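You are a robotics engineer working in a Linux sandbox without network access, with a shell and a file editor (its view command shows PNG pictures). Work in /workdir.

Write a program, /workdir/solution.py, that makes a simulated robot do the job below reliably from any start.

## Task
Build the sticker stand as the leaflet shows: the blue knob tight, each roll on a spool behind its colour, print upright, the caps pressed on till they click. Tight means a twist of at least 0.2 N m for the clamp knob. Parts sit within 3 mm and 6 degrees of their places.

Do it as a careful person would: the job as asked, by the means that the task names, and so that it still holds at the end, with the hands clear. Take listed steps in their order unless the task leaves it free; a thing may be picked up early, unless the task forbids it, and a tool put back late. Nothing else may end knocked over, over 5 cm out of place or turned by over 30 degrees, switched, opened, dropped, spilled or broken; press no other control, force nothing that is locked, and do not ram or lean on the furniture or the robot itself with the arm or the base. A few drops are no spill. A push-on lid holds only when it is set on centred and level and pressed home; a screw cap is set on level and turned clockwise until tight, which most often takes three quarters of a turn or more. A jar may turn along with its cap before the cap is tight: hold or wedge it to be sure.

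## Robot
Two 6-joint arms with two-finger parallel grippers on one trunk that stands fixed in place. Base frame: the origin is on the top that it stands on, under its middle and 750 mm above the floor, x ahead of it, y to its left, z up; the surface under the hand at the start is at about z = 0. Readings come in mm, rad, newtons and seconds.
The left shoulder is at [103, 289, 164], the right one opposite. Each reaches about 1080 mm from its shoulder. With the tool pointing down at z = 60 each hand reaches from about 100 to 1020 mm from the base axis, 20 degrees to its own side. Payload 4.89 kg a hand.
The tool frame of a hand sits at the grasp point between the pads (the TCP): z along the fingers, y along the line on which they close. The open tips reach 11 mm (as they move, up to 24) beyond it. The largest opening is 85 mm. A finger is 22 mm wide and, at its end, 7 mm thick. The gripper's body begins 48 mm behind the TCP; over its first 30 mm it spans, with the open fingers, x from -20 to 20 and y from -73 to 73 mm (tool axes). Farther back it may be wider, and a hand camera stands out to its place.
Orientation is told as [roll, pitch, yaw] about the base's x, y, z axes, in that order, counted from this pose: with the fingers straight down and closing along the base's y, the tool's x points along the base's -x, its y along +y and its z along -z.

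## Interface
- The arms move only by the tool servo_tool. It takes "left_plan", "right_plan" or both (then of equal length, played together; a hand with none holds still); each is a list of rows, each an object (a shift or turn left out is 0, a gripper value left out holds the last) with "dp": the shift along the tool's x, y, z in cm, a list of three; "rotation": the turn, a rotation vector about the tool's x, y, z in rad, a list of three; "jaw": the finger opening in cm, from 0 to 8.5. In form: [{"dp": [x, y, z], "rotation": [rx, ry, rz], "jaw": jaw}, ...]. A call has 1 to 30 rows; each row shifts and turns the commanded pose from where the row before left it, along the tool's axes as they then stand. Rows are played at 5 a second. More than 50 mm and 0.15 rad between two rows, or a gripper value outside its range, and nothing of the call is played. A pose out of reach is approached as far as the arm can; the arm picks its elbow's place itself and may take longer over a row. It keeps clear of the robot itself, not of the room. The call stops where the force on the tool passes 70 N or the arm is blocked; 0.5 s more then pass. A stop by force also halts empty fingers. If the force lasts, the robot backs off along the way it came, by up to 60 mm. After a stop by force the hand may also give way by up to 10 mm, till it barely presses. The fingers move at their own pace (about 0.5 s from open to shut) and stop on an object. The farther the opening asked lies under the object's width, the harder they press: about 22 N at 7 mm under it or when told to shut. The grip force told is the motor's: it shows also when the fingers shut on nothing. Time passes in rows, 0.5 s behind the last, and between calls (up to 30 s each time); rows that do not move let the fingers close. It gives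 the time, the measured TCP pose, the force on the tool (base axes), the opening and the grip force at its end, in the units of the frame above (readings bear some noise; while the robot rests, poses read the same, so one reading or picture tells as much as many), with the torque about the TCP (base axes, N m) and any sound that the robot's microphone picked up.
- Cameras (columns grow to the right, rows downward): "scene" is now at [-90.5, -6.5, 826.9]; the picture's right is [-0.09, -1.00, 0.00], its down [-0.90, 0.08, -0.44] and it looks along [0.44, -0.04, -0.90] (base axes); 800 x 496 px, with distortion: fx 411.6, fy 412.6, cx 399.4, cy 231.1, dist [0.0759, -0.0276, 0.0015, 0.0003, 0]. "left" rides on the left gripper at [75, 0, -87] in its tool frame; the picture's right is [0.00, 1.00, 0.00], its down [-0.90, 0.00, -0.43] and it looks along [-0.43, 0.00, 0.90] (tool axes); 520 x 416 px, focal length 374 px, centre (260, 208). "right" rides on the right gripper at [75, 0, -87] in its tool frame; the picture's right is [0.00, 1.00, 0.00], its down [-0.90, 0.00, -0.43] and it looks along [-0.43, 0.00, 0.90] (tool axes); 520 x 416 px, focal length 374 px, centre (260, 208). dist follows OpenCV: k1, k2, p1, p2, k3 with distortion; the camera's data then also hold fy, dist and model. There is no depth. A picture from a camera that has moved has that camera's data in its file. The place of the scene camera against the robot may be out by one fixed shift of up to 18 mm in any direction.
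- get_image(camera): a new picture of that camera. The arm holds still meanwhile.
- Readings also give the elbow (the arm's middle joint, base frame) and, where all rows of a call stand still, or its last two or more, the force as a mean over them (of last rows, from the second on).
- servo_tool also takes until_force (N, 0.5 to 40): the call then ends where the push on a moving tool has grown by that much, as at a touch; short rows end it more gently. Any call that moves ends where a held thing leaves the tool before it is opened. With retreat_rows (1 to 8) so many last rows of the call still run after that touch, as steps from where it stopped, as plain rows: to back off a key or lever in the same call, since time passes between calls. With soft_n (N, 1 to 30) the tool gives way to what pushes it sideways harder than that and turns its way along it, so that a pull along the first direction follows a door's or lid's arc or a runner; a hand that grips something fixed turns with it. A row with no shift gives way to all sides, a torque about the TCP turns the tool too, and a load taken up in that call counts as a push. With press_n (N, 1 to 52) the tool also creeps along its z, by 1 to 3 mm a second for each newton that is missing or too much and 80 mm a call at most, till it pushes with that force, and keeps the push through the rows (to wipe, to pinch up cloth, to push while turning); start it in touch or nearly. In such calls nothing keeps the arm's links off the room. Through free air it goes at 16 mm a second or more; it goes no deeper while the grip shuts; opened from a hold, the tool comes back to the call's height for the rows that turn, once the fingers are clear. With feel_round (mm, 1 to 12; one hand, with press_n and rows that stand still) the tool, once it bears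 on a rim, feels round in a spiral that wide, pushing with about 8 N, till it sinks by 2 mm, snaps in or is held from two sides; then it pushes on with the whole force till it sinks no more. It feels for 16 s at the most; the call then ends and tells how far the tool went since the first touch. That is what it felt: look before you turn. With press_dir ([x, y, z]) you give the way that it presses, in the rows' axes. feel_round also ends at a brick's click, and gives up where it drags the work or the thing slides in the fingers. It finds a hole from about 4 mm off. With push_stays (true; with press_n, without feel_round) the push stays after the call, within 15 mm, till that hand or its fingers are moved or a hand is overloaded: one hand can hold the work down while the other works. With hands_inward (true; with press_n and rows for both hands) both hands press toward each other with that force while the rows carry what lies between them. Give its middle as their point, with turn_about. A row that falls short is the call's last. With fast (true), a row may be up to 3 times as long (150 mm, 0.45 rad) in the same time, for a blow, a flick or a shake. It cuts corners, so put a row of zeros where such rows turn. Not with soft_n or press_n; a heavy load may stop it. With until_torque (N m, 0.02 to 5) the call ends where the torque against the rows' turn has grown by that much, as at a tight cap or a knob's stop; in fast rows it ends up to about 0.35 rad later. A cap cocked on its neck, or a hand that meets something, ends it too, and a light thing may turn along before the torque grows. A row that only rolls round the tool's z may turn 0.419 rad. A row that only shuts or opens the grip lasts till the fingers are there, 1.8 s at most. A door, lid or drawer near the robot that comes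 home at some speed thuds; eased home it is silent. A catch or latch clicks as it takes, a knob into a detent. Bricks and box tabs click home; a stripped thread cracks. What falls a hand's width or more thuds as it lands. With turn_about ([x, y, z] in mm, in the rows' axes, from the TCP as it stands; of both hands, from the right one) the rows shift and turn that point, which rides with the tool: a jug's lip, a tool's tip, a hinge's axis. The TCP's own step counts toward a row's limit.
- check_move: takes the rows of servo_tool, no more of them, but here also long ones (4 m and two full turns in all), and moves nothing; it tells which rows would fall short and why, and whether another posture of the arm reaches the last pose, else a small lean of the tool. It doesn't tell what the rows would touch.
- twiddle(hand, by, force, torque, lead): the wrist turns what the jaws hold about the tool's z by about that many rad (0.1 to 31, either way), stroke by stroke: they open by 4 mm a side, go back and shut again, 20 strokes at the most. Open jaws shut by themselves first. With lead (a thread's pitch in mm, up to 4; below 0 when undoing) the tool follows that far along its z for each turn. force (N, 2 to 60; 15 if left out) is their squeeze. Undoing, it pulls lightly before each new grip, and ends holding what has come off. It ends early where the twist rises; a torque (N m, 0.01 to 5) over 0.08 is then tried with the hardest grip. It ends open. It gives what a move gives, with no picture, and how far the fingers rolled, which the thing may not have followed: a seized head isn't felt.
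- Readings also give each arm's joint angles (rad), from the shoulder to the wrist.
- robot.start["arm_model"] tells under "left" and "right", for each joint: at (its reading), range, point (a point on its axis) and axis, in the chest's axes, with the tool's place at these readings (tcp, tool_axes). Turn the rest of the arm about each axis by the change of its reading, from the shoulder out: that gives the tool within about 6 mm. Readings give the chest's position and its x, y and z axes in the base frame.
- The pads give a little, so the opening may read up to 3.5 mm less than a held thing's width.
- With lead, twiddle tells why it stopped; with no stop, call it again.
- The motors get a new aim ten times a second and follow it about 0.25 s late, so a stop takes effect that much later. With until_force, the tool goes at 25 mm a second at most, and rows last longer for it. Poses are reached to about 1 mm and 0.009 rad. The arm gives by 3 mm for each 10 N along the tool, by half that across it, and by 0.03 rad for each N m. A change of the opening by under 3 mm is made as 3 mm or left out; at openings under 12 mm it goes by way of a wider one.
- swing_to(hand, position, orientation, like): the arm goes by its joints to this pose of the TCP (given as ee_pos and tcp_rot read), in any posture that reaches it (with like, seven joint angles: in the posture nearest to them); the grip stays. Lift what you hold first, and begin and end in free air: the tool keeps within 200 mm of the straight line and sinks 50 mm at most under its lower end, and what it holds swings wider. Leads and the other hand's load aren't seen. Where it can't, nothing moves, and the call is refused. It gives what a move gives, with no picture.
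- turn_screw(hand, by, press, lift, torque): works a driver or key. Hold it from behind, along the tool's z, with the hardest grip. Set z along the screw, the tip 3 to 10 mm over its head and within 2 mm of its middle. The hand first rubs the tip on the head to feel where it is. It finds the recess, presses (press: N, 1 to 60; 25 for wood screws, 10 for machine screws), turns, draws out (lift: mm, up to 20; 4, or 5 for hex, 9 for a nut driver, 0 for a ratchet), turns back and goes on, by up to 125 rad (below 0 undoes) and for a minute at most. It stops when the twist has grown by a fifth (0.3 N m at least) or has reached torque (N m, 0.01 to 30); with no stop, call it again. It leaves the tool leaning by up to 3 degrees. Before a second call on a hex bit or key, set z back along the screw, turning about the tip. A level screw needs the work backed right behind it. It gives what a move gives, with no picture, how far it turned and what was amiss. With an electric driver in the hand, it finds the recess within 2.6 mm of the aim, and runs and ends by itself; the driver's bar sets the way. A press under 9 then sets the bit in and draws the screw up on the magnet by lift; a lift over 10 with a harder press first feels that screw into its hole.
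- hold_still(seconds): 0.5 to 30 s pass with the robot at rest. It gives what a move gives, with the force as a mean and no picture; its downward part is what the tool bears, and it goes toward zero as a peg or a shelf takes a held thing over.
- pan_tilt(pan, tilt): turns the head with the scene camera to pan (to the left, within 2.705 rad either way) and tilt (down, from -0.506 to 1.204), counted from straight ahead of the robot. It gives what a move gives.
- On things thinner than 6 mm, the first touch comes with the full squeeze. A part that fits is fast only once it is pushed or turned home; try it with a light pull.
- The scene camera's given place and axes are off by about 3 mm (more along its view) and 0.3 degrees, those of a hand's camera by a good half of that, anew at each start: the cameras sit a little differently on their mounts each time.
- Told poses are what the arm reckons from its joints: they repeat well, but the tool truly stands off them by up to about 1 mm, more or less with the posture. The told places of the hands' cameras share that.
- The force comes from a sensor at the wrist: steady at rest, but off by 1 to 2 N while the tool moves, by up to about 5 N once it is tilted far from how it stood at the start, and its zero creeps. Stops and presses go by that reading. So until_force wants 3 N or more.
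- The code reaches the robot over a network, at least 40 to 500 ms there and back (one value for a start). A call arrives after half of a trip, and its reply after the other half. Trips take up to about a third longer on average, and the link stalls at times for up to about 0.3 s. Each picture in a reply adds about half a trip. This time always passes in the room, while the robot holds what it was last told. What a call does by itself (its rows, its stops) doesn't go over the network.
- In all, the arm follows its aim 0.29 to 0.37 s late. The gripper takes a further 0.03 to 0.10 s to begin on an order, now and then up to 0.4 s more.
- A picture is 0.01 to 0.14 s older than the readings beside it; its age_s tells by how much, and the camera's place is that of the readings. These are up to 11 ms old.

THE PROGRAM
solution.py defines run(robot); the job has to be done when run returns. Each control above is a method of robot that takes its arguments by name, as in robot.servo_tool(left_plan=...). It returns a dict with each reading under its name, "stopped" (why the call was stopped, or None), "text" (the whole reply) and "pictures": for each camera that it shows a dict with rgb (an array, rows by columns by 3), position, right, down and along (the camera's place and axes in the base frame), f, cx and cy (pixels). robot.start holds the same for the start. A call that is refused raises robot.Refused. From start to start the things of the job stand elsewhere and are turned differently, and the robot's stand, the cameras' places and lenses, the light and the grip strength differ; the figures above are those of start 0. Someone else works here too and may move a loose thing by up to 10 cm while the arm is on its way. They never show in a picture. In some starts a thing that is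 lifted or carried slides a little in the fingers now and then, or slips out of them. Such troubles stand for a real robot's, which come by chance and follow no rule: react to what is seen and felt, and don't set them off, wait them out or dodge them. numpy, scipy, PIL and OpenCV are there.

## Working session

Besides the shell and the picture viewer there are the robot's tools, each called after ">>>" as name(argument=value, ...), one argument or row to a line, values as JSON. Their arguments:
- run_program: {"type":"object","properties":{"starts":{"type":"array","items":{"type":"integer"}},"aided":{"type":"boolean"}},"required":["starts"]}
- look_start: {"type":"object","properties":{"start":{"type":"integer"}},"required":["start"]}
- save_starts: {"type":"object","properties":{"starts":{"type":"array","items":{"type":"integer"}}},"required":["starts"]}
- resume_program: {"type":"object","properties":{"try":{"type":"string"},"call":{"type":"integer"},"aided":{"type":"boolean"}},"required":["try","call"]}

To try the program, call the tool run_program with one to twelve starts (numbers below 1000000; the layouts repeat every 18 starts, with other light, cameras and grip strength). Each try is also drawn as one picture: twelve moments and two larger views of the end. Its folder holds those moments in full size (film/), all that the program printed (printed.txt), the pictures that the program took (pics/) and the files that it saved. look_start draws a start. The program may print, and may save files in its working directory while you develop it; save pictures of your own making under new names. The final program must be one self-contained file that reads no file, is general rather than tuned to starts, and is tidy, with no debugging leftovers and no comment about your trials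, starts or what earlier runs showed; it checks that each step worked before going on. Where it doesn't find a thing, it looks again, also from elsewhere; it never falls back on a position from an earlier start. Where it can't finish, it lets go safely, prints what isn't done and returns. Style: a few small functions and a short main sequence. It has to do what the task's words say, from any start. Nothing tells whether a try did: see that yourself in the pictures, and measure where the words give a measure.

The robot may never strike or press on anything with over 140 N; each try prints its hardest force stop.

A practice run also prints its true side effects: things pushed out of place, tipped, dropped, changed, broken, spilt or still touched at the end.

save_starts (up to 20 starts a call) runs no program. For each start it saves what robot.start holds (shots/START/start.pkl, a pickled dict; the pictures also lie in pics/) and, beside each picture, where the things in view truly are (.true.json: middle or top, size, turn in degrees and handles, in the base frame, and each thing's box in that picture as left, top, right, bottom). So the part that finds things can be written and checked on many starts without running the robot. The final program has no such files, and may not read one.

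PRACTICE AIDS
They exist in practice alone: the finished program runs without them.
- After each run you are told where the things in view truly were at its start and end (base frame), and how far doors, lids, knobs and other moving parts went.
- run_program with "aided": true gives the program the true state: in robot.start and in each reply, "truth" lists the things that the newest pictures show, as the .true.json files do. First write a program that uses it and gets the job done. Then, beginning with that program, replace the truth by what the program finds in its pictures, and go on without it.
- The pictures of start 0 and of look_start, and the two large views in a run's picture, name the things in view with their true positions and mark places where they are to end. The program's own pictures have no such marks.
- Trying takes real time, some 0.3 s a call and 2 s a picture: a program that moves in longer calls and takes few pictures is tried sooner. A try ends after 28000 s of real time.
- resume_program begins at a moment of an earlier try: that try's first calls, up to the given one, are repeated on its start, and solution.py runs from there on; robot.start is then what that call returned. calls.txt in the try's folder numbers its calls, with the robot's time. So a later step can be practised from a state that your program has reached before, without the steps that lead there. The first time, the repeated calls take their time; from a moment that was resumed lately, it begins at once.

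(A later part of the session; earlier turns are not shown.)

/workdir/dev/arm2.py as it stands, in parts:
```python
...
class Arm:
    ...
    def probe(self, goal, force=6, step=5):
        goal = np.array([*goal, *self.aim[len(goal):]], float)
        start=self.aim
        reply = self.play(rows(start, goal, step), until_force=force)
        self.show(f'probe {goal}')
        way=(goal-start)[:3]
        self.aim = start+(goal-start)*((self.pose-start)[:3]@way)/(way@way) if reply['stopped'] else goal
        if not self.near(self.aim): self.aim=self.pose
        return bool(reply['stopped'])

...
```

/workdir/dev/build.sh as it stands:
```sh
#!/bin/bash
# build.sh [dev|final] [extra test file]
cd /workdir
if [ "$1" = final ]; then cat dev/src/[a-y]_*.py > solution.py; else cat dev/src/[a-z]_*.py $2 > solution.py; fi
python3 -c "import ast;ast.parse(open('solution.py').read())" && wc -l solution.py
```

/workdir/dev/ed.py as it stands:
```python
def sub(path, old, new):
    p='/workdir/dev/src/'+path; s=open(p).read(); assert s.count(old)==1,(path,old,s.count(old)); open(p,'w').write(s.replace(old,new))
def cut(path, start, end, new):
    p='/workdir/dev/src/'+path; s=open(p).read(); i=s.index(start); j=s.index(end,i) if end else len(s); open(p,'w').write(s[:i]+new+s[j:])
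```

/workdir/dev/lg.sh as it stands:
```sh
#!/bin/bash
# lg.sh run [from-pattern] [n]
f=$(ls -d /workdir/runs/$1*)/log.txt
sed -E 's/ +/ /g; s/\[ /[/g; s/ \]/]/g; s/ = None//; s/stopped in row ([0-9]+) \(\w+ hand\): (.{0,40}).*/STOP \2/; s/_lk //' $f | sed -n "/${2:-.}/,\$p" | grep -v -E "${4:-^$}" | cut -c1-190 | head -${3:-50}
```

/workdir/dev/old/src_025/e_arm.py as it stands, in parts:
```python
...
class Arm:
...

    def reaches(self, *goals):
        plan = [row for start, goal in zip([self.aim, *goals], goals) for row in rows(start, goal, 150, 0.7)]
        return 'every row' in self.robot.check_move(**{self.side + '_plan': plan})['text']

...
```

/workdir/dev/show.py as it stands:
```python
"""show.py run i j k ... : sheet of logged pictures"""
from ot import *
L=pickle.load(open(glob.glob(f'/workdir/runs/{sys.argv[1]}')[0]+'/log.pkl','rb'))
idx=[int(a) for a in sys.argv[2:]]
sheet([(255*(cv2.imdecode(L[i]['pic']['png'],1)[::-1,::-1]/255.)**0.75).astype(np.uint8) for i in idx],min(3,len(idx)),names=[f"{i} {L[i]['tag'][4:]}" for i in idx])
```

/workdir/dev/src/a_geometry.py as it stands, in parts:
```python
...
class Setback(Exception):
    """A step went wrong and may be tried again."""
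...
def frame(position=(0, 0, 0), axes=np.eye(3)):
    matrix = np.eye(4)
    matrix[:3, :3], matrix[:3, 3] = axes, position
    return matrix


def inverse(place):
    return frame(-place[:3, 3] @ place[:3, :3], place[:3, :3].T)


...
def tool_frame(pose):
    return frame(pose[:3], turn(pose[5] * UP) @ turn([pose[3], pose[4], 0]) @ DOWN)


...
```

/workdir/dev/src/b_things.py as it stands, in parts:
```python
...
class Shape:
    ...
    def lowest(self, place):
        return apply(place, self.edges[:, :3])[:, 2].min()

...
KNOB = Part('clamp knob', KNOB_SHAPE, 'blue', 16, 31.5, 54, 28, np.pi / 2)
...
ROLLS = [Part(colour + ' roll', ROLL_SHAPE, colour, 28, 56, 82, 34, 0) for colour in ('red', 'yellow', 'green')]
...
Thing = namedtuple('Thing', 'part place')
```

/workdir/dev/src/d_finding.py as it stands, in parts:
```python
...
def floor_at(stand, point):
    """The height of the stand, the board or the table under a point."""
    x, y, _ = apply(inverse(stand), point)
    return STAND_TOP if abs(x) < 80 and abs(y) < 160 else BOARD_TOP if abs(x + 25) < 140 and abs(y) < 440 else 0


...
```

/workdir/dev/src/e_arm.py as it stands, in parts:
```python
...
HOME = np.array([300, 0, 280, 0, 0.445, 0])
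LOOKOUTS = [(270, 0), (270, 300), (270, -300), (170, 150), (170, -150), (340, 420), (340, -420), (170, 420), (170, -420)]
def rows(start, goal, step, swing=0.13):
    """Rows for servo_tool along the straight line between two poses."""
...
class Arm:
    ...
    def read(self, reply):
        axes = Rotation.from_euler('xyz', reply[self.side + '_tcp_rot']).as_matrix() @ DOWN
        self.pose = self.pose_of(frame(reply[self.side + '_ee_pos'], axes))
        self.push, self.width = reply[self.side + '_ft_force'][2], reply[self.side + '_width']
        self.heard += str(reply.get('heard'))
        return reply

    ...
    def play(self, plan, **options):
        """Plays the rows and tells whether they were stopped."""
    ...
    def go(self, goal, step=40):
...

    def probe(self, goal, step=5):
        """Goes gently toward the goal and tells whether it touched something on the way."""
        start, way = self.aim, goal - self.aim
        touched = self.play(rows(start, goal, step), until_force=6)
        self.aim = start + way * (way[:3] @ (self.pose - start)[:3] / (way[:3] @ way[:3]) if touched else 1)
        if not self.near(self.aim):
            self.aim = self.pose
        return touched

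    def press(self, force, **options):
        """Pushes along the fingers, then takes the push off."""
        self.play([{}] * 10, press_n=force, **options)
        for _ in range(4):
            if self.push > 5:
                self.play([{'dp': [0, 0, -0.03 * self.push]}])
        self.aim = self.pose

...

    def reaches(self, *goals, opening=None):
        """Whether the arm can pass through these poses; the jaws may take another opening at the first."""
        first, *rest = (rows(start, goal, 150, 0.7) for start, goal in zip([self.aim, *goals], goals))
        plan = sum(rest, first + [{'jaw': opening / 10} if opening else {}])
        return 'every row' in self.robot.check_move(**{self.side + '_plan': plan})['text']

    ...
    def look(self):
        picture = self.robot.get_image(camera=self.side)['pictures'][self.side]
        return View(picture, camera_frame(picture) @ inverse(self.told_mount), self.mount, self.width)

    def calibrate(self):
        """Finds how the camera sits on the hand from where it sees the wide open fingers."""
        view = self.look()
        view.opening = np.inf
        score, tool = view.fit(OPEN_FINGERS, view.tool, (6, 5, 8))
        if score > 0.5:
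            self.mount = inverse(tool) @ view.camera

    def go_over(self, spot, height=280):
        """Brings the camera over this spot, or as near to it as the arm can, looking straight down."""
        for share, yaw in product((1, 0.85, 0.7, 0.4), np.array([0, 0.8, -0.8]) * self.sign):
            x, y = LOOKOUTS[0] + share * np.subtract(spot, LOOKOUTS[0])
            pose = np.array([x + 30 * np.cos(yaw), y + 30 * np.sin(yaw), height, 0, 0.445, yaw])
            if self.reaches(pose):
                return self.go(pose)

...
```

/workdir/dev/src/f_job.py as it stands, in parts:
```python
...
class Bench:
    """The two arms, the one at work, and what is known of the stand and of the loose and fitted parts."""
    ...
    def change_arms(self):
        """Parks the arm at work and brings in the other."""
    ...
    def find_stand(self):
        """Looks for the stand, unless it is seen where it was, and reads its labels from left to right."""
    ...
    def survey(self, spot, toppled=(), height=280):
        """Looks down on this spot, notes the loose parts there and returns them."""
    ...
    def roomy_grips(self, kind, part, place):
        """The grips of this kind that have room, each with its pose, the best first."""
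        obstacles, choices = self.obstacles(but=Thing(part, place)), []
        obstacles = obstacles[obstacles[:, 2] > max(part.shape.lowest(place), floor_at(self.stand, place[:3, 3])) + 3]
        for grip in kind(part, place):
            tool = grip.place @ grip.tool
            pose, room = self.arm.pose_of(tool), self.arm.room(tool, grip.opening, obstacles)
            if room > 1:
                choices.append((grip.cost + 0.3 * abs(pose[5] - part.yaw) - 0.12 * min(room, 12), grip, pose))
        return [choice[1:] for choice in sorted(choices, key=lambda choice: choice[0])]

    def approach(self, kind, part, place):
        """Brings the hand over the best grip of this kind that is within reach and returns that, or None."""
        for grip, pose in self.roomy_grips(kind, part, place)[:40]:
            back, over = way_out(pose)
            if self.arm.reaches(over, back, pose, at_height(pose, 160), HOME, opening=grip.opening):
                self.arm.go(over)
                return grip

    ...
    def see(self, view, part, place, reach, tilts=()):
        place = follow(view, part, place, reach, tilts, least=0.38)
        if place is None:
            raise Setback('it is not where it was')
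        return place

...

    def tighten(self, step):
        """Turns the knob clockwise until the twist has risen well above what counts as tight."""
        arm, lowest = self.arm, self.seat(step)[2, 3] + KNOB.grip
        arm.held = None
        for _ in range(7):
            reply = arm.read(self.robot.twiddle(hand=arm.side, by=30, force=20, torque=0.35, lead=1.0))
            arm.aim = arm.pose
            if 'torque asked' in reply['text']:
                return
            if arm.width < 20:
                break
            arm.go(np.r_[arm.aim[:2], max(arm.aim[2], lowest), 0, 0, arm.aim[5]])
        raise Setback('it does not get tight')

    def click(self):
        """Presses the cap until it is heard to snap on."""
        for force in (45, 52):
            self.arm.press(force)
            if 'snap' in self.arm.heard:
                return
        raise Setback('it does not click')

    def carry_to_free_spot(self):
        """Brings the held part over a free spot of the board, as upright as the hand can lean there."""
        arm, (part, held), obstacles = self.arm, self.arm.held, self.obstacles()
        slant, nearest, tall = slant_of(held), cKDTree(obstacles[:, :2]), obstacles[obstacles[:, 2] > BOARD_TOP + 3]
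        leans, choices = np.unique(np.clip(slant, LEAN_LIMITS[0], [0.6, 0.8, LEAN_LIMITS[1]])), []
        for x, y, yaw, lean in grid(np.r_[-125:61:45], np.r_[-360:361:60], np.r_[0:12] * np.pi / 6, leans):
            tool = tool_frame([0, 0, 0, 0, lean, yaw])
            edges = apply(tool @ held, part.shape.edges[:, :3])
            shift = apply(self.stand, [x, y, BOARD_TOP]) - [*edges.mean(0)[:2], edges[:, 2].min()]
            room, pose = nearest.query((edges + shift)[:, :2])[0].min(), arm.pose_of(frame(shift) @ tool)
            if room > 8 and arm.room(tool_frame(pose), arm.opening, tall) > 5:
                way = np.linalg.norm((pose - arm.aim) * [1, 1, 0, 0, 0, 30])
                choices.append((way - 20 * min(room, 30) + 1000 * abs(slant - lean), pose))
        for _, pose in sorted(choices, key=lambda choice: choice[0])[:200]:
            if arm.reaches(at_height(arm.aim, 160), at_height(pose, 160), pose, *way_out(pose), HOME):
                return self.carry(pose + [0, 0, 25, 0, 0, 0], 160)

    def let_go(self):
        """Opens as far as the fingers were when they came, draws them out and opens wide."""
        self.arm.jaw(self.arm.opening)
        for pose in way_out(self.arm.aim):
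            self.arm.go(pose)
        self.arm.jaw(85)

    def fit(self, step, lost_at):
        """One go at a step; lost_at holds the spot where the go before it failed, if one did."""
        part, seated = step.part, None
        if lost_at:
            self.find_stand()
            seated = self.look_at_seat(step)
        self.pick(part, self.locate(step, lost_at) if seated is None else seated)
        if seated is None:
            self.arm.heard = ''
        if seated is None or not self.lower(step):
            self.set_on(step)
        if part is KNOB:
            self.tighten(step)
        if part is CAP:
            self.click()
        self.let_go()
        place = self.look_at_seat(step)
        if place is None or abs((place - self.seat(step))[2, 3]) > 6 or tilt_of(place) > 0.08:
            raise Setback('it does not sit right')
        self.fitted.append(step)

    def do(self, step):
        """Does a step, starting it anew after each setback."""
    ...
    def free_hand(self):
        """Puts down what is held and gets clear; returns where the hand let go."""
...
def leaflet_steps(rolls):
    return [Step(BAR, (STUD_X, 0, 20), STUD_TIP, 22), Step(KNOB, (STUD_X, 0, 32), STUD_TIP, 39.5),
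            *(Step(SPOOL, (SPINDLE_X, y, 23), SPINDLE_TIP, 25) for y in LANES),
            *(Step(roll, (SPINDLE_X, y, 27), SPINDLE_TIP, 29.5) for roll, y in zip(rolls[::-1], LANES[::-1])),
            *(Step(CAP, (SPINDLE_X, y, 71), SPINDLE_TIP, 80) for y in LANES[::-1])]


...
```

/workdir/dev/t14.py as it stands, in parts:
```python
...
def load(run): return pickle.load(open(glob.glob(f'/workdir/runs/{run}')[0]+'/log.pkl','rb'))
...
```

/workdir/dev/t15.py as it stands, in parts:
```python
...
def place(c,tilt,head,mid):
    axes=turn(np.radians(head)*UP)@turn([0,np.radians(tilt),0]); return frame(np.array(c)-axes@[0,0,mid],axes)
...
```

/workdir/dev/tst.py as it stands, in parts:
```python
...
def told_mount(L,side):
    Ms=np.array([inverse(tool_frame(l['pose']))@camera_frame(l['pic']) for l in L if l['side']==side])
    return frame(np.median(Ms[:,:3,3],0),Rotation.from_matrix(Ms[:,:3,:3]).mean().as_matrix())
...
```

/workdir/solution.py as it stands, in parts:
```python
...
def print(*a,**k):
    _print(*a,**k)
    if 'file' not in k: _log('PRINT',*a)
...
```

>>> resume_program(
  try="028_start106",
  call=125,
  aided=true,
)

```text
start 106: the program ran to its end; ended at 147 s after 20 calls; force stops 0; side effects: ss nut is still touched; picture: runs/030_start106/film.png
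truly, at the start (base frame, mm): roll spool middle [360.0, 200.0, 32.0], turned -90.0 degrees; red sticker roll middle [377.0, -366.0, 28.0], turned 35.0 degrees; roll spool middle [235.0, 205.0, 32.0], turned -90.0 degrees; yellow sticker roll middle [285.0, -275.0, 28.0], turned -90.0 degrees; roll spool middle [300.0, 310.0, 32.0], turned -90.0 degrees; green sticker roll middle [380.0, -275.0, 28.0], turned -90.0 degrees; guide bar middle [105.0, -6.0, 26.0], turned -94.0 degrees; spindle cap middle [200.0, -275.0, 19.0], turned -90.0 degrees; spindle cap middle [205.0, -350.0, 19.0], turned -90.0 degrees; spindle cap middle [280.0, -365.0, 19.0], turned -90.0 degrees; clamp knob middle [200.0, 295.0, 17.0], turned -90.0 degrees; leaflet middle [545.0, -40.0, 133.0], turned -90.0 degrees; sticker stand base middle [320.0, -40.0, 45.0], turned -90.0 degrees; sticker kit board middle [295.0, -40.0, 19.0], turned -90.0 degrees
truly, at the end (base frame, mm): roll spool middle [360.0, 200.0, 32.0], turned -90.0 degrees; red sticker roll middle [377.0, -366.0, 28.0], turned 35.0 degrees; roll spool middle [235.0, 205.0, 32.0], turned -90.0 degrees; yellow sticker roll middle [285.0, -275.0, 28.0], turned -90.0 degrees; roll spool middle [300.0, 310.0, 32.0], turned -90.0 degrees; green sticker roll middle [380.0, -275.0, 28.0], turned -90.0 degrees; guide bar middle [266.0, -41.0, 46.0], turned -90.0 degrees; spindle cap middle [200.0, -275.0, 19.0], turned -90.0 degrees; spindle cap middle [205.0, -350.0, 19.0], turned -90.0 degrees; spindle cap middle [280.0, -365.0, 19.0], turned -90.0 degrees; clamp knob middle [265.0, -40.0, 47.0], turned 93.0 degrees; sticker kit board middle [295.0, -40.0, 19.0], turned -90.0 degrees; sticker stand base middle [320.0, -40.0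, 45.0], turned -90.0 degrees; leaflet middle [545.0, -40.0, 133.0], turned -90.0 degrees
[461.2, -122.2, 408.8], [554.6, -86.2, 308.9]], 'axis': [[0.0, 0.0, 1.0], [-0.3588, 0.9334, 0.0], [0.0, 0.0, 0.0], [-0.3588, 0.9334, 0.0], [0.3588, -0.9334, 0.0], [-0.9334, -0.3588, -0.0014], [0.001, 0.0012, -1.0]], 'slides': [False, False, False, False, False, False, False], 'tcp': [554.8, -86.0, 166.8], 'tool_axes': [[-1.0, 0.0, -0.001], [0.0, 1.0, 0.0012], [0.001, 0.0012, -1.0]]}
turned [264.3  -40.7   65.2   -0.     0.01   0.78] f [-7.8, 0.5, 7.6] m [0.03, 0.15, 0.03] None {'centre': [265.0, -40.0, 47.0], 'yaw': -130.0, 'tilt': 0, 'foot_top_z': [38.0, 56.0]}
pulled True [264.3  -40.7   65.2   -0.     0.01   0.78] f [-3.8, 1.4, 1.0] m [-0.05, -0.02, -0.02] stopped in row 5 (right hand): the force on the tool changed by as much as was asked; the commanded pose now lies on the row's line, as far along as the tool got {'centre': [265.0, -40.0, 47.0], 'yaw': -130.0, 'tilt': 0, 'foot_top_z': [38.0, 56.0]}
turned [264.1  -40.    65.1   -0.     0.01  -0.03] f [-6.5, 5.0, 5.9] m [-0.02, 0.28, 0.07] None {'centre': [265.0, -40.0, 47.0], 'yaw': -176.0, 'tilt': 0, 'foot_top_z': [38.0, 56.0]}
pulled True [264.1  -39.9   65.1   -0.01   0.    -0.03] f [-2.9, 5.7, -1.0] m [-0.13, -0.01, 0.05] stopped in row 5 (right hand): the force on the tool changed by as much as was asked; the commanded pose now lies on the row's line, as far along as the tool got {'centre': [265.0, -40.0, 47.0], 'yaw': -176.0, 'tilt': 0, 'foot_top_z': [38.0, 56.0]}
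turned [264.8  -39.1   64.7   -0.01   0.    -0.82] f [-5.1, 9.5, 4.0] m [-0.1, 0.28, 0.04] None {'centre': [265.0, -40.0, 47.0], 'yaw': 139.0, 'tilt': 0, 'foot_top_z': [38.0, 56.0]}
pulled True [264.9  -39.    64.7   -0.01   0.    -0.82] f [-2.6, 4.4, 0.2] m [-0.04, 0.29, 0.0] stopped in row 3 (right hand): the force on the tool changed by as much as was asked; the commanded pose now lies on the row's line, as far along as the tool got {'centre': [265.0, -40.0, 47.0], 'yaw': 139.0, 'tilt': 0, 'foot_top_z': [38.0, 56.0]}
turned [265.6  -38.8   64.6   -0.     0.    -1.62] f [-1.8, 9.7, 4.2] m [0.05, 0.43, 0.02] None {'centre': [265.0, -40.0, 47.0], 'yaw': 93.0, 'tilt': 0, 'foot_top_z': [37.0, 56.0]}
pulled True [265.6  -38.9   64.6   -0.     0.    -1.62] f [1.1, 4.0, 0.4] m [-0.05, 0.36, -0.04] stopped in row 3 (right hand): the force on the tool changed by as much as was asked; the commanded pose now lies on the row's line, as far along as the tool got {'centre': [265.0, -40.0, 47.0], 'yaw': 93.0, 'tilt': 0, 'foot_top_z': [38.0, 56.0]}
```

```bash
cd /workdir; grep -n -A8 -B4 "twiddle" runs/013_start23/log.txt | sed -E 's/ +/ /g' | cut -c1-260 | head -30; grep -n -A1 "twiddle" runs/018_start41/log.txt | sed -E 's/ +/ /g' | cut -c1-260; cat runs/030*/printed.txt | head -3 | cut -c1-900
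```

```text
50-[71.5] r go [265.31 -40.24 74.85 0. -0. -0. ] -> [265.1 -40.1 74.8 0. -0. -0. ] f [-0.1 -0.3 0.9] m [0.05, -0.01, 0.0] w 31.5 39.3 
51-[73.3] r probe [265.25 -40.2 61.83 0. -0. -0. ] -> [265.1 -39.9 65.7 0. -0.01 -0. ] f [ 0.2 -0.2 1.5] m [0.01, -0.01, 0.02] w 31.5 38.4 stopped in row 4 (right hand): the force on the tool changed by as much as was asked; the commanded pose now lies on the 
52-look 17 seated knob
53-SEAT ('clamp knob', [265.0, -40.0, 47.0], -97.0, 0, [38.0, 56.0])
54:[110.6] r twiddle -> [265.2 -40.1 65.9 0. -0. 0.21] f [-0.1 -0.2 0.6] m [0.02, -0.01, 0.0] w 47.2 0.0 fingers rolled: 6.824 | strokes: 5 | stopped: the twist at the wrist rose to the torque asked for
55-[111.6] r jaw 54 -> [265.2 -40.1 65.8 0. -0. 0.21] f [-0.2 -0.3 0.8] m [0.03, -0.02, 0.0] w 54.0 0.0 
56-[112.8] r go [265.2 -40.1 140. 0. -0. 0.21] -> [264.7 -40.4 140.2 0. -0.01 0.21] f [-0.2 -0.6 0.2] m [0.12, -0.03, -0.02] w 54.0 0.1 
57-look 18 after knob
58-[115.7] r go [390. 200. 280. 0. 0.45 0. ] -> [390.6 199.6 279.1 -0. 0.45 -0. ] f [0.2 0.6 0.7] m [-0.05, 0.03, 0.03] w 54.0 0.0 
59-look 19 top spool
60-[117.5] r jaw 50 -> [390.8 199.6 279.2 -0. 0.45 -0. ] f [0.3 0.8 0.6] m [-0.08, 0.04, 0.04] w 50.0 0.1 
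61-[119.3] r go [360. 200. 130. 0. 0. 0.] -> [360.9 199.9 130.6 -0. 0. 0. ] f [-0.7 -0.2 0.5] m [0.05, -0.11, 0.04] w 50.0 0.0 
62-look 20 hover spool
71:[155.3] r twiddle = None -> [265.5 -39.3 60.6 -0.01 0.01 -1.93] f [0.0, 0.0, 0.5] w 47.2 fingers rolled: 19.199 | strokes: 7
72:[217.5] r twiddle = None -> [265. -40.1 56.8 0. 0.01 -1.93] f [0.1, 0.0, 0.3] w 46.8 fingers rolled: 15.708 | strokes: 6
73:[277.4] r twiddle = None -> [264.7 -40.1 56. 0. -0.01 -0.13] f [-0.3, 0.1, -0.4] w 46.4 fingers rolled: 10.769 | strokes: 6
74:[290.7] r twiddle = None -> [264.5 -40.1 56.1 0. -0.01 -0.59] f [-0.1, -0.2, -0.4] w 47.2 fingers rolled: 0.349 | strokes: 2 | stopped: the twist at the wrist rose to the torque asked for
75-[291.7] r jaw 47.2 = None -> [264.5 -40.1 56.1 0. -0.01 -0.59] f [-0.2, -0.1, -0.4] w 47.2 
start [266.2  -41.2   67.3   -0.     0.01   1.57] f [-0.1, 0.3, 0.2] m [-0.06, -0.01, 0.01] None {'centre': [266.0, -40.0, 49.0], 'yaw': -86.0, 'tilt': 0, 'foot_top_z': [40.0, 58.0]}
{'at': [0.36704, 0.21188, 0.0, 1.37619, 1.58947, 1.5701, 0.36704], 'range': [[-2.96706, 2.96706], [-1.65806, 1.95477], [0.0, 0.0], [0.03491, 2.86234], [-1.15192, 4.76475], [-2.96706, 2.96706], [-3.05433, 3.05433]], 'point': [[60.0, -420.0, 0.0], [10.5, -291.2, 0.0], [10.5, -291.2, 0.0], [140.9, -381.4, 415.5], [506.8, -240.8, 408.8], [461.2, -122.2, 408.8], [554.6, -86.2, 308.9]], 'axis': [[0.0, 0.0, 1.0], [-0.3588, 0.9334, 0.0], [0.0, 0.0, 0.0], [-0.3588, 0.9334, 0.0], [0.3588, -0.9334, 0.0], [-0.9334, -0.3588, -0.0014], [0.001, 0.0012, -1.0]], 'slides': [False, False, False, False, False, False, False], 'tcp': [554.8, -86.0, 166.8], 'tool_axes': [[-1.0, 0.0, -0.001], [0.0, 1.0, 0.0012], [0.001, 0.0012, -1.0]]}
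turned [264.3  -40.7   65.2   -0.     0.01   0.78] f [-7.8, 0.5, 7.6] m [0.03, 0.15, 0.03] None {'centre': [265.0, -40.0, 47.0], 'yaw': -130.0, 'tilt': 0, 'foot_top_z': [38.0, 56.0]}
```

```bash
cd /workdir/dev; python3 - <<'EOF'
import pickle
L=pickle.load(open('/workdir/runs/013_start23/log.pkl','rb'))
for l in L[14:21]+L[-1:]:
    print(l.get('tag'),[ {k:v for k,v in t.items() if k not in('box','size')} for t in (l.get('truth') or []) if 'knob' in t['name'] or 'bar' in t['name']])
EOF
sed -n 36,53p ../runs/013_start23/log.txt | sed -E 's/ +/ /g' | cut -c1-200; grep -n twiddle ../runs/013_start23/calls.txt; grep -n twiddle ../runs/013_start23/solution.py
```

```text
around knob [{'name': 'guide bar', 'centre': [301.0, -41.0, 31.0], 'yaw': 89.0, 'tilt': 90, 'foot_top_z': [20.0, 42.0]}, {'name': 'clamp knob', 'centre': [215.0, 304.0, 17.0], 'yaw': -96.0, 'tilt': 0, 'foot_top_z': [8.0, 26.0]}]
gripped knob [{'name': 'guide bar', 'centre': [301.0, -41.0, 31.0], 'yaw': 89.0, 'tilt': 90, 'foot_top_z': [20.0, 42.0]}, {'name': 'clamp knob', 'centre': [215.0, 304.0, 17.0], 'yaw': -96.0, 'tilt': 0, 'foot_top_z': [8.0, 26.0]}]
held knob [{'name': 'guide bar', 'centre': [301.0, -41.0, 31.0], 'yaw': 89.0, 'tilt': 90, 'foot_top_z': [20.0, 42.0]}, {'name': 'clamp knob', 'centre': [265.0, -40.0, 57.0], 'yaw': -96.0, 'tilt': 1, 'foot_top_z': [48.0, 66.0]}]
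seated knob [{'name': 'guide bar', 'centre': [301.0, -41.0, 31.0], 'yaw': 89.0, 'tilt': 90, 'foot_top_z': [20.0, 42.0]}, {'name': 'clamp knob', 'centre': [265.0, -40.0, 47.0], 'yaw': -97.0, 'tilt': 0, 'foot_top_z': [38.0, 56.0]}]
after knob [{'name': 'guide bar', 'centre': [297.0, -56.0, 31.0], 'yaw': 88.0, 'tilt': 90, 'foot_top_z': [20.0, 42.0]}, {'name': 'clamp knob', 'centre': [265.0, -40.0, 46.0], 'yaw': -154.0, 'tilt': 0, 'foot_top_z': [37.0, 55.0]}]
top spool [{'name': 'guide bar', 'centre': [297.0, -56.0, 31.0], 'yaw': 88.0, 'tilt': 90, 'foot_top_z': [20.0, 42.0]}, {'name': 'clamp knob', 'centre': [265.0, -40.0, 46.0], 'yaw': -154.0, 'tilt': 0, 'foot_top_z': [37.0, 55.0]}]
hover spool [{'name': 'guide bar', 'centre': [297.0, -56.0, 31.0], 'yaw': 88.0, 'tilt': 90, 'foot_top_z': [20.0, 42.0]}, {'name': 'clamp knob', 'centre': [265.0, -40.0, 46.0], 'yaw': -154.0, 'tilt': 0, 'foot_top_z': [37.0, 55.0]}]
survey [{'name': 'guide bar', 'centre': [298.0, -56.0, 31.0], 'yaw': 88.0, 'tilt': 90, 'foot_top_z': [20.0, 42.0]}, {'name': 'clamp knob', 'centre': [265.0, -40.0, 46.0], 'yaw': -154.0, 'tilt': 0, 'foot_top_z': [37.0, 55.0]}]
look 11 after bar
[53.6] r go [245. 304. 280. 0. 0.45 0. ] -> [246.1 304.6 279.5 -0.01 0.45 -0. ] f [ 0. 0.7 -0.2] m [-0.07, 0.06, 0.06] w 45.6 0.0 
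look 12 top knob
[55.2] r jaw 54 -> [246.3 304.3 279.2 -0. 0.45 0. ] f [0. 0.3 0. ] m [-0.04, 0.03, 0.06] w 53.5 0.0 
[57.0] r go [215. 304. 130. 0. 0. 0.] -> [215.3 303.9 129.7 -0. 0.01 -0. ] f [ 0. -0.4 0.5] m [0.12, 0.01, 0.03] w 53.5 0.1 
look 13 hover knob
[61.9] r probe [215. 304. 35. -0. 0. -0.] -> [215.3 304.3 34.5 -0. 0. -0. ] f [ 0.1 -0.4 0.8] m [0.08, 0.02, 0.02] w 53.5 0.1 
look 14 around knob
[63.5] r jaw 0 -> [215.3 304.3 35. -0. 0. -0. ] f [ 0.1 -0.4 1.3] m [0.05, 0.02, 0.02] w 31.5 38.4 
look 15 gripped knob
[65.2] r go [215. 304. 107. -0. 0. -0.] -> [215.1 303.6 107.2 -0. 0. -0. ] f [ 0.2 0.2 -0.2] m [0.0, 0.05, 0.0] w 31.5 39.0 
[68.8] r go [265.4 -40.3 107. 0. 0. 0. ] -> [264.6 -40.9 106.2 -0. 0. -0. ] f [0. 0.1 0.1] m [0.02, 0.01, 0.01] w 31.5 39.1 
[70.2] r go [265.4 -40.3 75. -0. 0. -0. ] -> [265.1 -40.1 74.5 0. -0. -0. ] f [ 0. -0.3 1.1] m [0.07, 0.0, 0.01] w 31.5 39.3 
look 16 held knob
[71.5] r go [265.31 -40.24 74.85 0. -0. -0. ] -> [265.1 -40.1 74.8 0. -0. -0. ] f [-0.1 -0.3 0.9] m [0.05, -0.01, 0.0] w 31.5 39.3 
[73.3] r probe [265.25 -40.2 61.83 0. -0. -0. ] -> [265.1 -39.9 65.7 0. -0.01 -0. ] f [ 0.2 -0.2 1.5] m [0.01, -0.01, 0.02] w 31.5 38.4 stopped in row 4 (right hand): the force on the tool changed by 
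look 17 seated knob
SEAT ('clamp knob', [265.0, -40.0, 47.0], -97.0, 0, [38.0, 56.0])
56:56 110.6 s twiddle
205:                r=A.read(A.robot.twiddle(hand=A.side,by=30,force=20,torque=0.35,lead=1.0)); A.aim=A.pose; A.show('twiddle')
```

```bash
cd /workdir/dev; python3 - <<'EOF'
from ed import *
cut('e_arm.py','''    def reaches(self, *goals, opening=None):''','''        return 'every row''','''    def reaches(self, *goals):
        plan = [row for start, goal in zip([self.aim, *goals], goals) for row in rows(start, goal, 150, 0.7)]
''')
sub('f_job.py',', HOME, opening=grip.opening):',', HOME):')
sub('e_arm.py','''    def probe(self, goal, step=5):
        """Goes gently toward the goal and tells whether it touched something on the way."""''','''    def probe(self, goal, step, force=6):
        """Goes gently toward the goal and tells whether it met this much force on the way."""''')
sub('e_arm.py','until_force=6)','until_force=force)')
sub('e_arm.py','''    def press(self, force, **options):
        """Pushes along the fingers, then takes the push off."""
        self.play([{}] * 10, press_n=force, **options)
''','''    def press(self, force, roll=0, **options):
        """Pushes along the fingers, rolling clockwise about them if asked, then takes the push off."""
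        self.play([{}] * 6 + [{'rotation': [0, 0, roll / 4]}] * 4, press_n=force, **options)
''')
cut('f_job.py','''    def tighten(self, step):''','''    def click(''','''    def start_thread(self):
        """Turns the held knob under a light push until a light pull shows that its thread has caught."""
        for _ in range(3):
            self.arm.press(6, roll=1, until_torque=0.3)
            if self.arm.probe(self.arm.aim + [0, 0, 6, 0, 0, 0], step=1, force=12):
                return
        raise Setback('its thread does not catch')

    def tighten(self, step):
        """Turns the knob clockwise until it is down on the bar and the twist is well above what counts as tight."""
        arm, seat = self.arm, self.seat(step)
        arm.held = None
        for _ in range(7):
            reply = arm.read(self.robot.twiddle(hand=arm.side, by=30, force=20, torque=0.35, lead=1.0))
            arm.aim = arm.pose
            if arm.width < 20:
                break
            if 'torque asked' in reply['text'] and (self.see(arm.look(), KNOB, seat, (3, 3, 8)) - seat)[2, 3] < 3:
                return
            arm.go(np.r_[arm.aim[:2], max(arm.aim[2], seat[2, 3] + KNOB.grip), 0, 0, arm.aim[5]])
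        raise Setback('it does not get tight')

''')
sub('f_job.py','''        if part is KNOB:
            self.tighten(step)''','''        if part is KNOB:
            self.start_thread()
            self.tighten(step)''')
EOF
cat > /tmp/t.py <<'EOF'
def _test(robot):
    b=Bench(robot); b.arm,b.idle_arm=b.idle_arm,b.arm; a=b.arm
    a.read(robot.hold_still(seconds=0.5)); a.aim=a.pose; a.opening=54
    b.stand=frame([320.4,-39.9,-0.3]); a.mount=a.told_mount@frame([0,0,0])
    a.held,a.held_width=Thing(KNOB,inverse(tool_frame([0,0,28,0,0,np.pi/2]))),a.width
    step=leaflet_steps(ROLLS)[1]
    a.probe(a.aim+[0,0,-1,0,0,0],1); 
    print('pull when loose',a.probe(a.aim+[0,0,6,0,0,0],step=1,force=12))
    b.start_thread(); b.tighten(step); b.let_go()
    a.go_over((270,0)); a.calibrate(); b.find_stand(); b.fitted=leaflet_steps(ROLLS)[:1]
    b.fit(step,[np.array([265,-40])])
EOF
./build.sh dev /tmp/t.py
```

```text
1063 solution.py
```

>>> resume_program(
  try="028_start106",
  call=125,
  aided=true,
)

```text
start 106: the program crashed; ended at 323 s after 28 calls; force stops 0; side effects: none; picture: runs/031_start106/film.png
truly, at the start (base frame, mm): roll spool middle [360.0, 200.0, 32.0], turned -90.0 degrees; red sticker roll middle [377.0, -366.0, 28.0], turned 35.0 degrees; roll spool middle [235.0, 205.0, 32.0], turned -90.0 degrees; yellow sticker roll middle [285.0, -275.0, 28.0], turned -90.0 degrees; roll spool middle [300.0, 310.0, 32.0], turned -90.0 degrees; green sticker roll middle [380.0, -275.0, 28.0], turned -90.0 degrees; guide bar middle [105.0, -6.0, 26.0], turned -94.0 degrees; spindle cap middle [200.0, -275.0, 19.0], turned -90.0 degrees; spindle cap middle [205.0, -350.0, 19.0], turned -90.0 degrees; spindle cap middle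 [280.0, -365.0, 19.0], turned -90.0 degrees; clamp knob middle [200.0, 295.0, 17.0], turned -90.0 degrees; leaflet middle [545.0, -40.0, 133.0], turned -90.0 degrees; sticker stand base middle [320.0, -40.0, 45.0], turned -90.0 degrees; sticker kit board middle [295.0, -40.0, 19.0], turned -90.0 degrees
truly, at the end (base frame, mm): roll spool middle [360.0, 200.0, 32.0], turned -90.0 degrees; red sticker roll middle [377.0, -366.0, 28.0], turned 35.0 degrees; roll spool middle [235.0, 205.0, 32.0], turned -90.0 degrees; yellow sticker roll middle [285.0, -275.0, 28.0], turned -90.0 degrees; roll spool middle [300.0, 310.0, 32.0], turned -90.0 degrees; green sticker roll middle [380.0, -275.0, 28.0], turned -90.0 degrees; guide bar middle [265.0, -41.0, 46.0], turned -90.0 degrees; spindle cap middle [200.0, -275.0, 19.0], turned -90.0 degrees; spindle cap middle [205.0, -350.0, 19.0], turned -90.0 degrees; spindle cap middle [280.0, -365.0, 19.0], turned -90.0 degrees; clamp knob middle [265.0, -41.0, 41.0], turned -109.0 degrees; sticker stand base middle [320.0, -40.0, 45.0], turned -90.0 degrees; sticker kit board middle [295.0, -40.0, 19.0], turned -90.0 degrees; leaflet middle [545.0, -40.0, 133.0], turned -90.0 degrees
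pull when loose False
Traceback (most recent call last):
  File "solution.py", line 1034, in run
    try: (globals().get('_test') or _run)(robot)
         ~~~~~~~~~~~~~~~~~~~~~~~~~~~~~~~~^^^^^^^
  File "solution.py", line 1063, in _test
    b.fit(step,[np.array([265,-40])])
    ~~~~~^^^^^^^^^^^^^^^^^^^^^^^^^^^^
  File "solution.py", line 990, in g
    try: out=f(*a,**k); return out
             ~^^^^^^^^
  File "solution.py", line 908, in fit
    self.pick(part, self.locate(step, lost_at) if seated is None else seated)
    ~~~~~~~~~^^^^^^^^^^^^^^^^^^^^^^^^^^^^^^^^^^^^^^^^^^^^^^^^^^^^^^^^^^^^^^^^
  File "solution.py", line 770, in pick
    grip, kind = self.reach_for(part, place)
                 ~~~~~~~~~~~~~~^^^^^^^^^^^^^
  File "solution.py", line 760, in reach_for
    raise Setback('there is no way to grip it')
<run_path>.Setback: there is no way to grip it
```

```bash
cd /workdir; dev/lg.sh 031 . 70 'unreachable' | cut -c1-200
```

```text
[133.3] r probe [266.2 -41.2 66.3 -0. 0.01 1.57] 1 = False -> [265.5 -41.1 66.3 -0. 0. 1.57] f [-1.2, 0.6, 0.3] w 31.6 
[135.3] r probe [266.2 -41.2 72.3 -0. 0.01 1.57] ('step', 1) ('force', 12) = False -> [265.9 -41.2 72.4 -0. 0. 1.57] f [0.2, -0.2, -0.5] w 31.6 
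PRINT pull when loose False
[138.1] r press 6 ('roll', 1) ('until_torque', 0.3) -> [264.4 -40.8 65.2 -0. 0.01 0.58] f [-6.4, 1.2, 4.7] w 31.6 
[140.4] r probe [264.4 -40.8 71.2 -0. 0.01 0.58] ('step', 1) ('force', 12) = True -> [264.5 -40.9 65.2 0. 0.01 0.58] f [-3.3, 1.0, 0.8] w 31.6 STOP the force on the tool changed by as much
[207.1] r twiddle -> [265.6 -39.8 61.5 -0.01 -0.01 -1.87] f [-0.1, 0.1, 0.1] w 47.1 fingers rolled: 18.151 | strokes: 7
[208.1] r go [265.6 -39.8 61.5 0. 0. -1.87] -> [265.4 -39.9 61.5 0.01 -0. -1.87] f [0.1, -0.1, 0.3] w 47.1 
[272.4] r twiddle -> [265.7 -39.9 58. 0. -0. -1.86] f [0.0, 0.3, -0.1] w 47.1 fingers rolled: 15.708 | strokes: 6
[273.4] r go [265.7 -39.9 59.7 0. 0. -1.86] -> [265.3 -40. 59.8 0. -0. -1.86] f [0.3, 0.4, 0.3] w 47.1 
[308.3] r twiddle -> [265.3 -40. 59.1 0. -0.01 1.01] f [0.1, 0.4, 0.4] w 46.8 fingers rolled: 3.159 | strokes: 4 | stopped: the twist at the wrist rose to the torque asked for
look 0 tighten
 follow clamp knob OK [264.71 -41.72 31.34] tilt 0.0 yaw -0.0 d [-0.69 -1.82 -0.36] score 0.76
[309.9] r jaw 54 -> [265.3 -40. 59.1 0. -0.01 1.01] f [0.0, 0.2, 0.0] w 53.9 
[311.1] r go [265.17 -40.29 104.1 0. -0.01 1.01] -> [265. -40.1 104.4 0. -0.01 1.01] f [0.1, 0.4, 0.0] w 53.9 
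[312.1] r go [265.17 -40.29 135. 0. -0.01 1.01] -> [264.9 -40.4 135.2 0. -0.01 1.01] f [0.4, 0.4, -0.1] w 53.9 
[313.2] r jaw 85 -> [264.9 -40.3 135.2 0. -0.01 1.01] f [0.1, 0.2, 0.0] w 84.9 
[315.9] r go [300. 0. 280. 0. 0.45 -0.] -> [300.6 -0.4 280.4 0. 0.45 -0.] f [0.6, -0.8, 0.6] w 84.9 
look 1 calibrate
 mount [0.55 1.69 0.28]
[317.7] r go [300. 0. 280. 0. 0.45 -0.] -> [300.6 -0.6 280.2 0. 0.45 -0.] f [0.5, -0.8, 0.8] w 84.9 
look 2 find_stand
[319.3] r go [300. 0. 280. 0. 0.45 -0.] -> [300.6 -0.6 280.2 0. 0.45 -0.] f [0.4, -0.9, 0.6] w 84.9 
look 3 find_stand
[323.0] r go [265.57 -39.47 150. 0. 0. 1.57] -> [265.9 -39.3 149.7 -0. 0.01 1.57] f [0.1, 0.9, 0.2] w 84.9 
look 4 look_at_stand
 stand [320.09 -40.2 0.39] tilt 0.0 yaw 0.2 score 0.96
 follow clamp knob OK [265.01 -41.2 34.35] tilt 0.0 yaw 0.2 d [-0.08 -0.81 -2.04] score 0.86
== FIT clamp knob (-55, 0, 32) RAISED
```

```bash
cd /workdir/dev; python3 - <<'EOF'
from ed import *
sub('f_job.py','''        obstacles = obstacles[obstacles[:, 2] > max(part.shape.lowest(place), floor_at(self.stand, place[:3, 3])) + 3]
''','''        above = obstacles[:, 2] > max(part.shape.lowest(place), floor_at(self.stand, place[:3, 3])) + 3
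        obstacles = obstacles[above & (np.linalg.norm(obstacles[:, :2] - place[:2, 3], axis=1) > 13)]
''')
import pickle
L=pickle.load(open('/workdir/runs/013_start23/log.pkl','rb'))
print([(i,l['tag']) for i,l in enumerate(L)][:14], L[0].keys())
EOF
sed -n 14,37p ../runs/013_start23/log.txt | sed -E 's/ +/ /g' | cut -c1-230; sed -n 18,40p ../runs/013_start23/calls.txt | tr '\n' ';'; python3 show.py '013_start23' 8 9 10 11 16 18
```

```text
[(0, 'survey'), (1, 'calib'), (2, 'calib'), (3, 'calib'), (4, 'survey'), (5, 'top bar'), (6, 'hover bar'), (7, 'around bar'), (8, 'gripped bar'), (9, 'held bar'), (10, 'seated bar'), (11, 'after bar'), (12, 'top knob'), (13, 'hover knob')] dict_keys(['tag', 'side', 'pic', 'truth', 'pose', 'w'])
look 4 survey
[27.2] r go [163. 26. 280. 0. 0.45 0. ] -> [162.2 25.8 280.2 0. 0.45 -0. ] f [0.2 0.8 0.6] m [-0.08, 0.02, 0.04] w 85.3 0.1 
look 5 top bar
[28.8] r jaw 46 -> [162.2 26.1 280.2 -0. 0.45 -0. ] f [0.2 0.9 0.4] m [-0.09, 0.03, 0.05] w 46.0 0.1 
[32.9] r go [133. 26. 130. 0. 0. 1.83] -> [133.4 26.2 130.3 0. 0. 1.84] f [ 0.8 -0.6 0.7] m [0.1, 0.13, 0.01] w 46.0 0.1 
look 6 hover bar
[37.9] r probe [133. 26. 32. 0. 0. 1.83] -> [133.3 26.5 32.4 0. 0. 1.83] f [ 0. -0.2 -0.2] m [0.06, 0.0, 0.01] w 46.0 0.1 
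look 7 around bar
[39.5] r jaw 0 -> [133.4 26.4 32.8 0. 0. 1.83] f [-1.4 -1.9 1.7] m [0.19, 0.04, 0.04] w 22.5 38.6 
look 8 gripped bar
[41.0] r go [133. 26. 76. 0. 0. 1.83] -> [132.9 25.5 76.5 0. 0. 1.83] f [ 0.1 -1. -1.8] m [0.14, 0.03, -0.04] w 22.5 38.6 
[43.0] r go [265.4 -40.3 76. 0. 0. 1.57] -> [265.8 -40.3 76.6 -0. -0. 1.57] f [-0.1 0.2 -2. ] m [-0.02, 0.0, 0.01] w 22.5 39.6 
[44.0] r go [265.4 -40.3 74. -0. -0. 1.57] -> [265.4 -40.4 74.2 -0. -0. 1.57] f [ 0. -0.5 -2.3] m [0.08, 0.01, 0.0] w 22.5 39.1 
look 9 held bar
EVENT slid guide bar [-0.1 -0.3 0.4] 6
[45.4] r go [267.8 -39.63 74.06 -0. -0. 1.57] -> [267.6 -39.3 74.6 -0. -0. 1.57] f [-0.4 -0.5 -1.9] m [0.08, -0.04, 0.0] w 22.5 39.1 
[47.0] r probe [267.74 -39.53 49.22 -0. -0. 1.57] -> [267.2 -39.6 67.4 -0. -0. 1.57] f [-0.1 -0.4 -2.2] m [0.1, -0.02, 0.04] w 22.1 38.3 stopped in row 4 (right hand): the force on the tool changed by as much as was asked; the com
look 10 seated bar
SEAT ('guide bar', [267.0, -40.0, 67.0], 90.0, 2, [37.0, 98.0])
EVENT bad seat ('guide bar', [267.0, -40.0, 67.0], 90.0, 2, [37.0, 98.0])
[48.5] r jaw 46 -> [267.3 -39.5 67.6 -0. -0. 1.57] f [ 0.2 -0.6 0.9] m [0.13, 0.02, 0.04] w 45.6 0.0 
[49.8] r go [267.74 -39.53 140. -0. -0. 1.57] -> [267.8 -39.2 140.4 -0. -0. 1.57] f [-0.1 -0.2 0.5] m [0.06, -0.04, -0.01] w 45.6 0.1 
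look 11 after bar
[53.6] r go [245. 304. 280. 0. 0.45 0. ] -> [246.1 304.6 279.5 -0.01 0.45 -0. ] f [ 0. 0.7 -0.2] m [-0.07, 0.06, 0.06] w 45.6 0.0 
18 27.2 s servo_tool;19 27.4 s get_image;20 28.8 s servo_tool;21 29.0 s check_move;22 32.9 s servo_tool;23 33.1 s get_image;24 37.9 s servo_tool;25 38.0 s get_image;26 39.5 s servo_tool;27 39.7 s get_image;28 41.0 s servo_tool;29 43.0 s servo_tool;30 44.0 s servo_tool;31 44.3 s get_image;32 45.4 s servo_tool;33 47.0 s servo_tool;34 47.2 s get_image;35 48.5 s servo_tool;36 49.8 s servo_tool;37 50.0 s get_image;38 50.3 s check_move;39 53.6 s servo_tool;40 53.8 s get_image;
```

View /tmp/m.png

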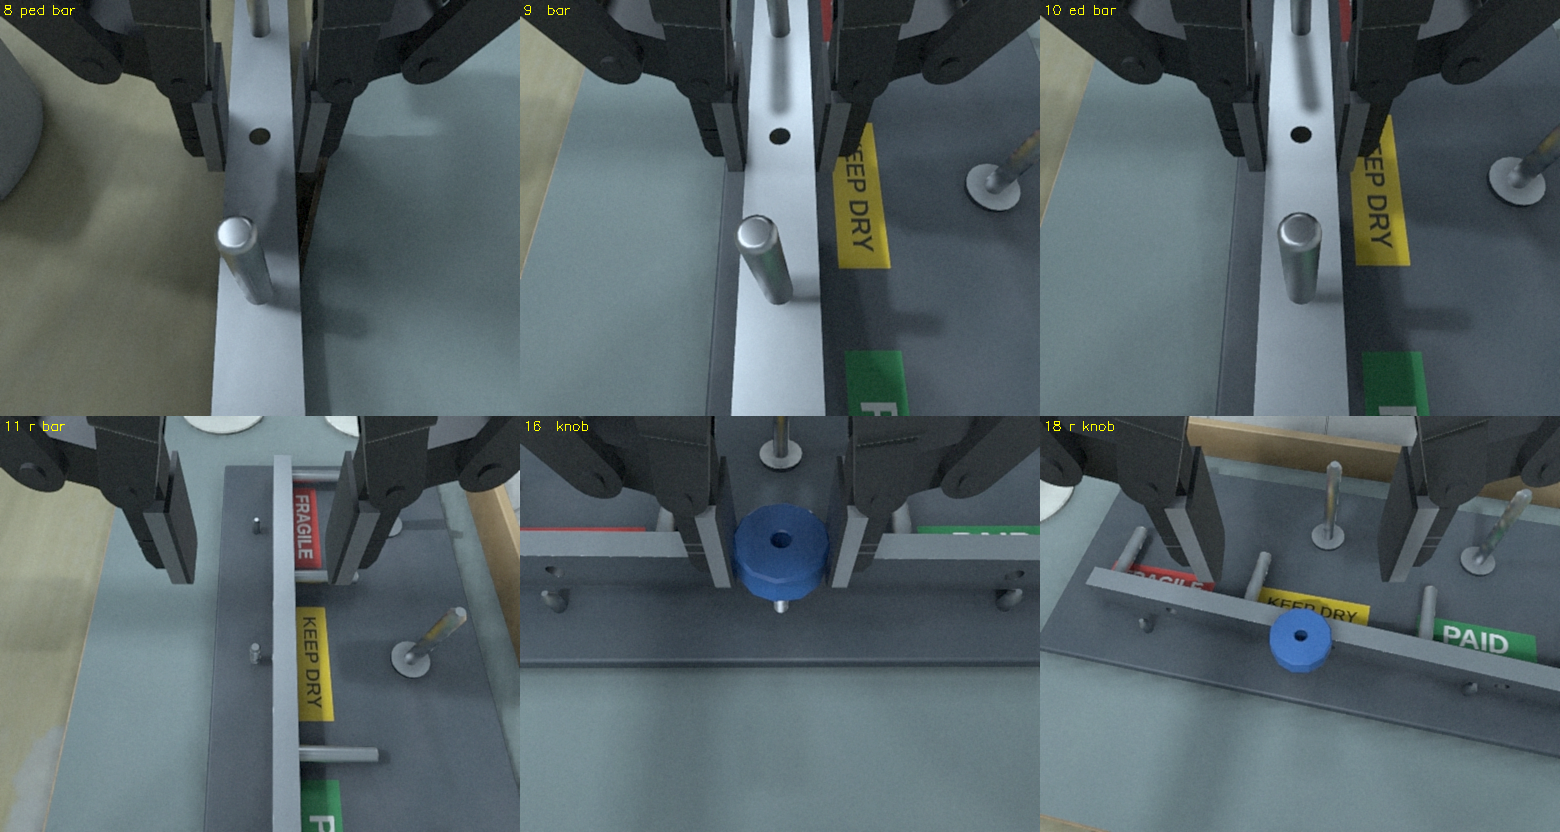

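```bash
cd /workdir/dev; cat > /tmp/t.py <<'EOF'
def _test(robot):
    b=Bench(robot); b.change_arms(); b.find_stand()
    for spot in LOOKOUTS[:3]: b.survey(spot)
    for i,step in enumerate(leaflet_steps(list(b.words))):
        b.do(step)
        if i in (0,1,3,6,9):
            b.fitted.pop()
            try: b.fit(step,[b.seat(step)[:2,3]])
            except Setback as e: print('AGAIN',step.part.name,e); b.free_hand(); b.fitted.append(step)
EOF
./build.sh dev /tmp/t.py
```

```text
1062 solution.py
```

>>> run_program(
  starts=[106],
  aided=true,
)

```text
start 106: the program ran to its end; ended at 785 s after 461 calls; force stops 0; side effects: none; picture: runs/032_start106/film.png
truly, at the start (base frame, mm): roll spool middle [360.0, 200.0, 32.0], turned -90.0 degrees; red sticker roll middle [377.0, -366.0, 28.0], turned 35.0 degrees; roll spool middle [235.0, 205.0, 32.0], turned -90.0 degrees; yellow sticker roll middle [285.0, -275.0, 28.0], turned -90.0 degrees; roll spool middle [300.0, 310.0, 32.0], turned -90.0 degrees; green sticker roll middle [380.0, -275.0, 28.0], turned -90.0 degrees; guide bar middle [105.0, -6.0, 26.0], turned -94.0 degrees; spindle cap middle [200.0, -275.0, 19.0], turned -90.0 degrees; spindle cap middle [205.0, -350.0, 19.0], turned -90.0 degrees; spindle cap middle [280.0, -365.0, 19.0], turned -90.0 degrees; clamp knob middle [200.0, 295.0, 17.0], turned -90.0 degrees; leaflet middle [545.0, -40.0, 133.0], turned -90.0 degrees; sticker stand base middle [320.0, -40.0, 45.0], turned -90.0 degrees; sticker kit board middle [295.0, -40.0, 19.0], turned -90.0 degrees
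truly, at the end (base frame, mm): roll spool middle [355.0, -40.0, 47.0], turned -89.0 degrees; red sticker roll middle [354.0, 60.0, 47.0], turned 35.0 degrees; roll spool middle [355.0, -140.0, 47.0], turned -90.0 degrees; yellow sticker roll middle [355.0, -40.0, 47.0], turned -90.0 degrees; roll spool middle [355.0, 60.0, 47.0], turned -89.0 degrees; green sticker roll middle [355.0, -140.0, 47.0], turned -90.0 degrees; guide bar middle [265.0, -41.0, 46.0], turned -90.0 degrees; spindle cap middle [354.0, 59.0, 81.0], turned -90.0 degrees; spindle cap middle [355.0, -141.0, 81.0], turned -69.0 degrees; spindle cap middle [355.0, -41.0, 81.0], turned -90.0 degrees; clamp knob middle [265.0, -41.0, 41.0], turned -141.0 degrees; sticker stand base middle [320.0, -41.0, 45.0], turned -90.0 degrees; sticker kit board middle [295.0, -40.0, 19.0], turned -90.0 degrees; leaflet middle [545.0, -40.0, 133.0], turned -90.0 degrees
```

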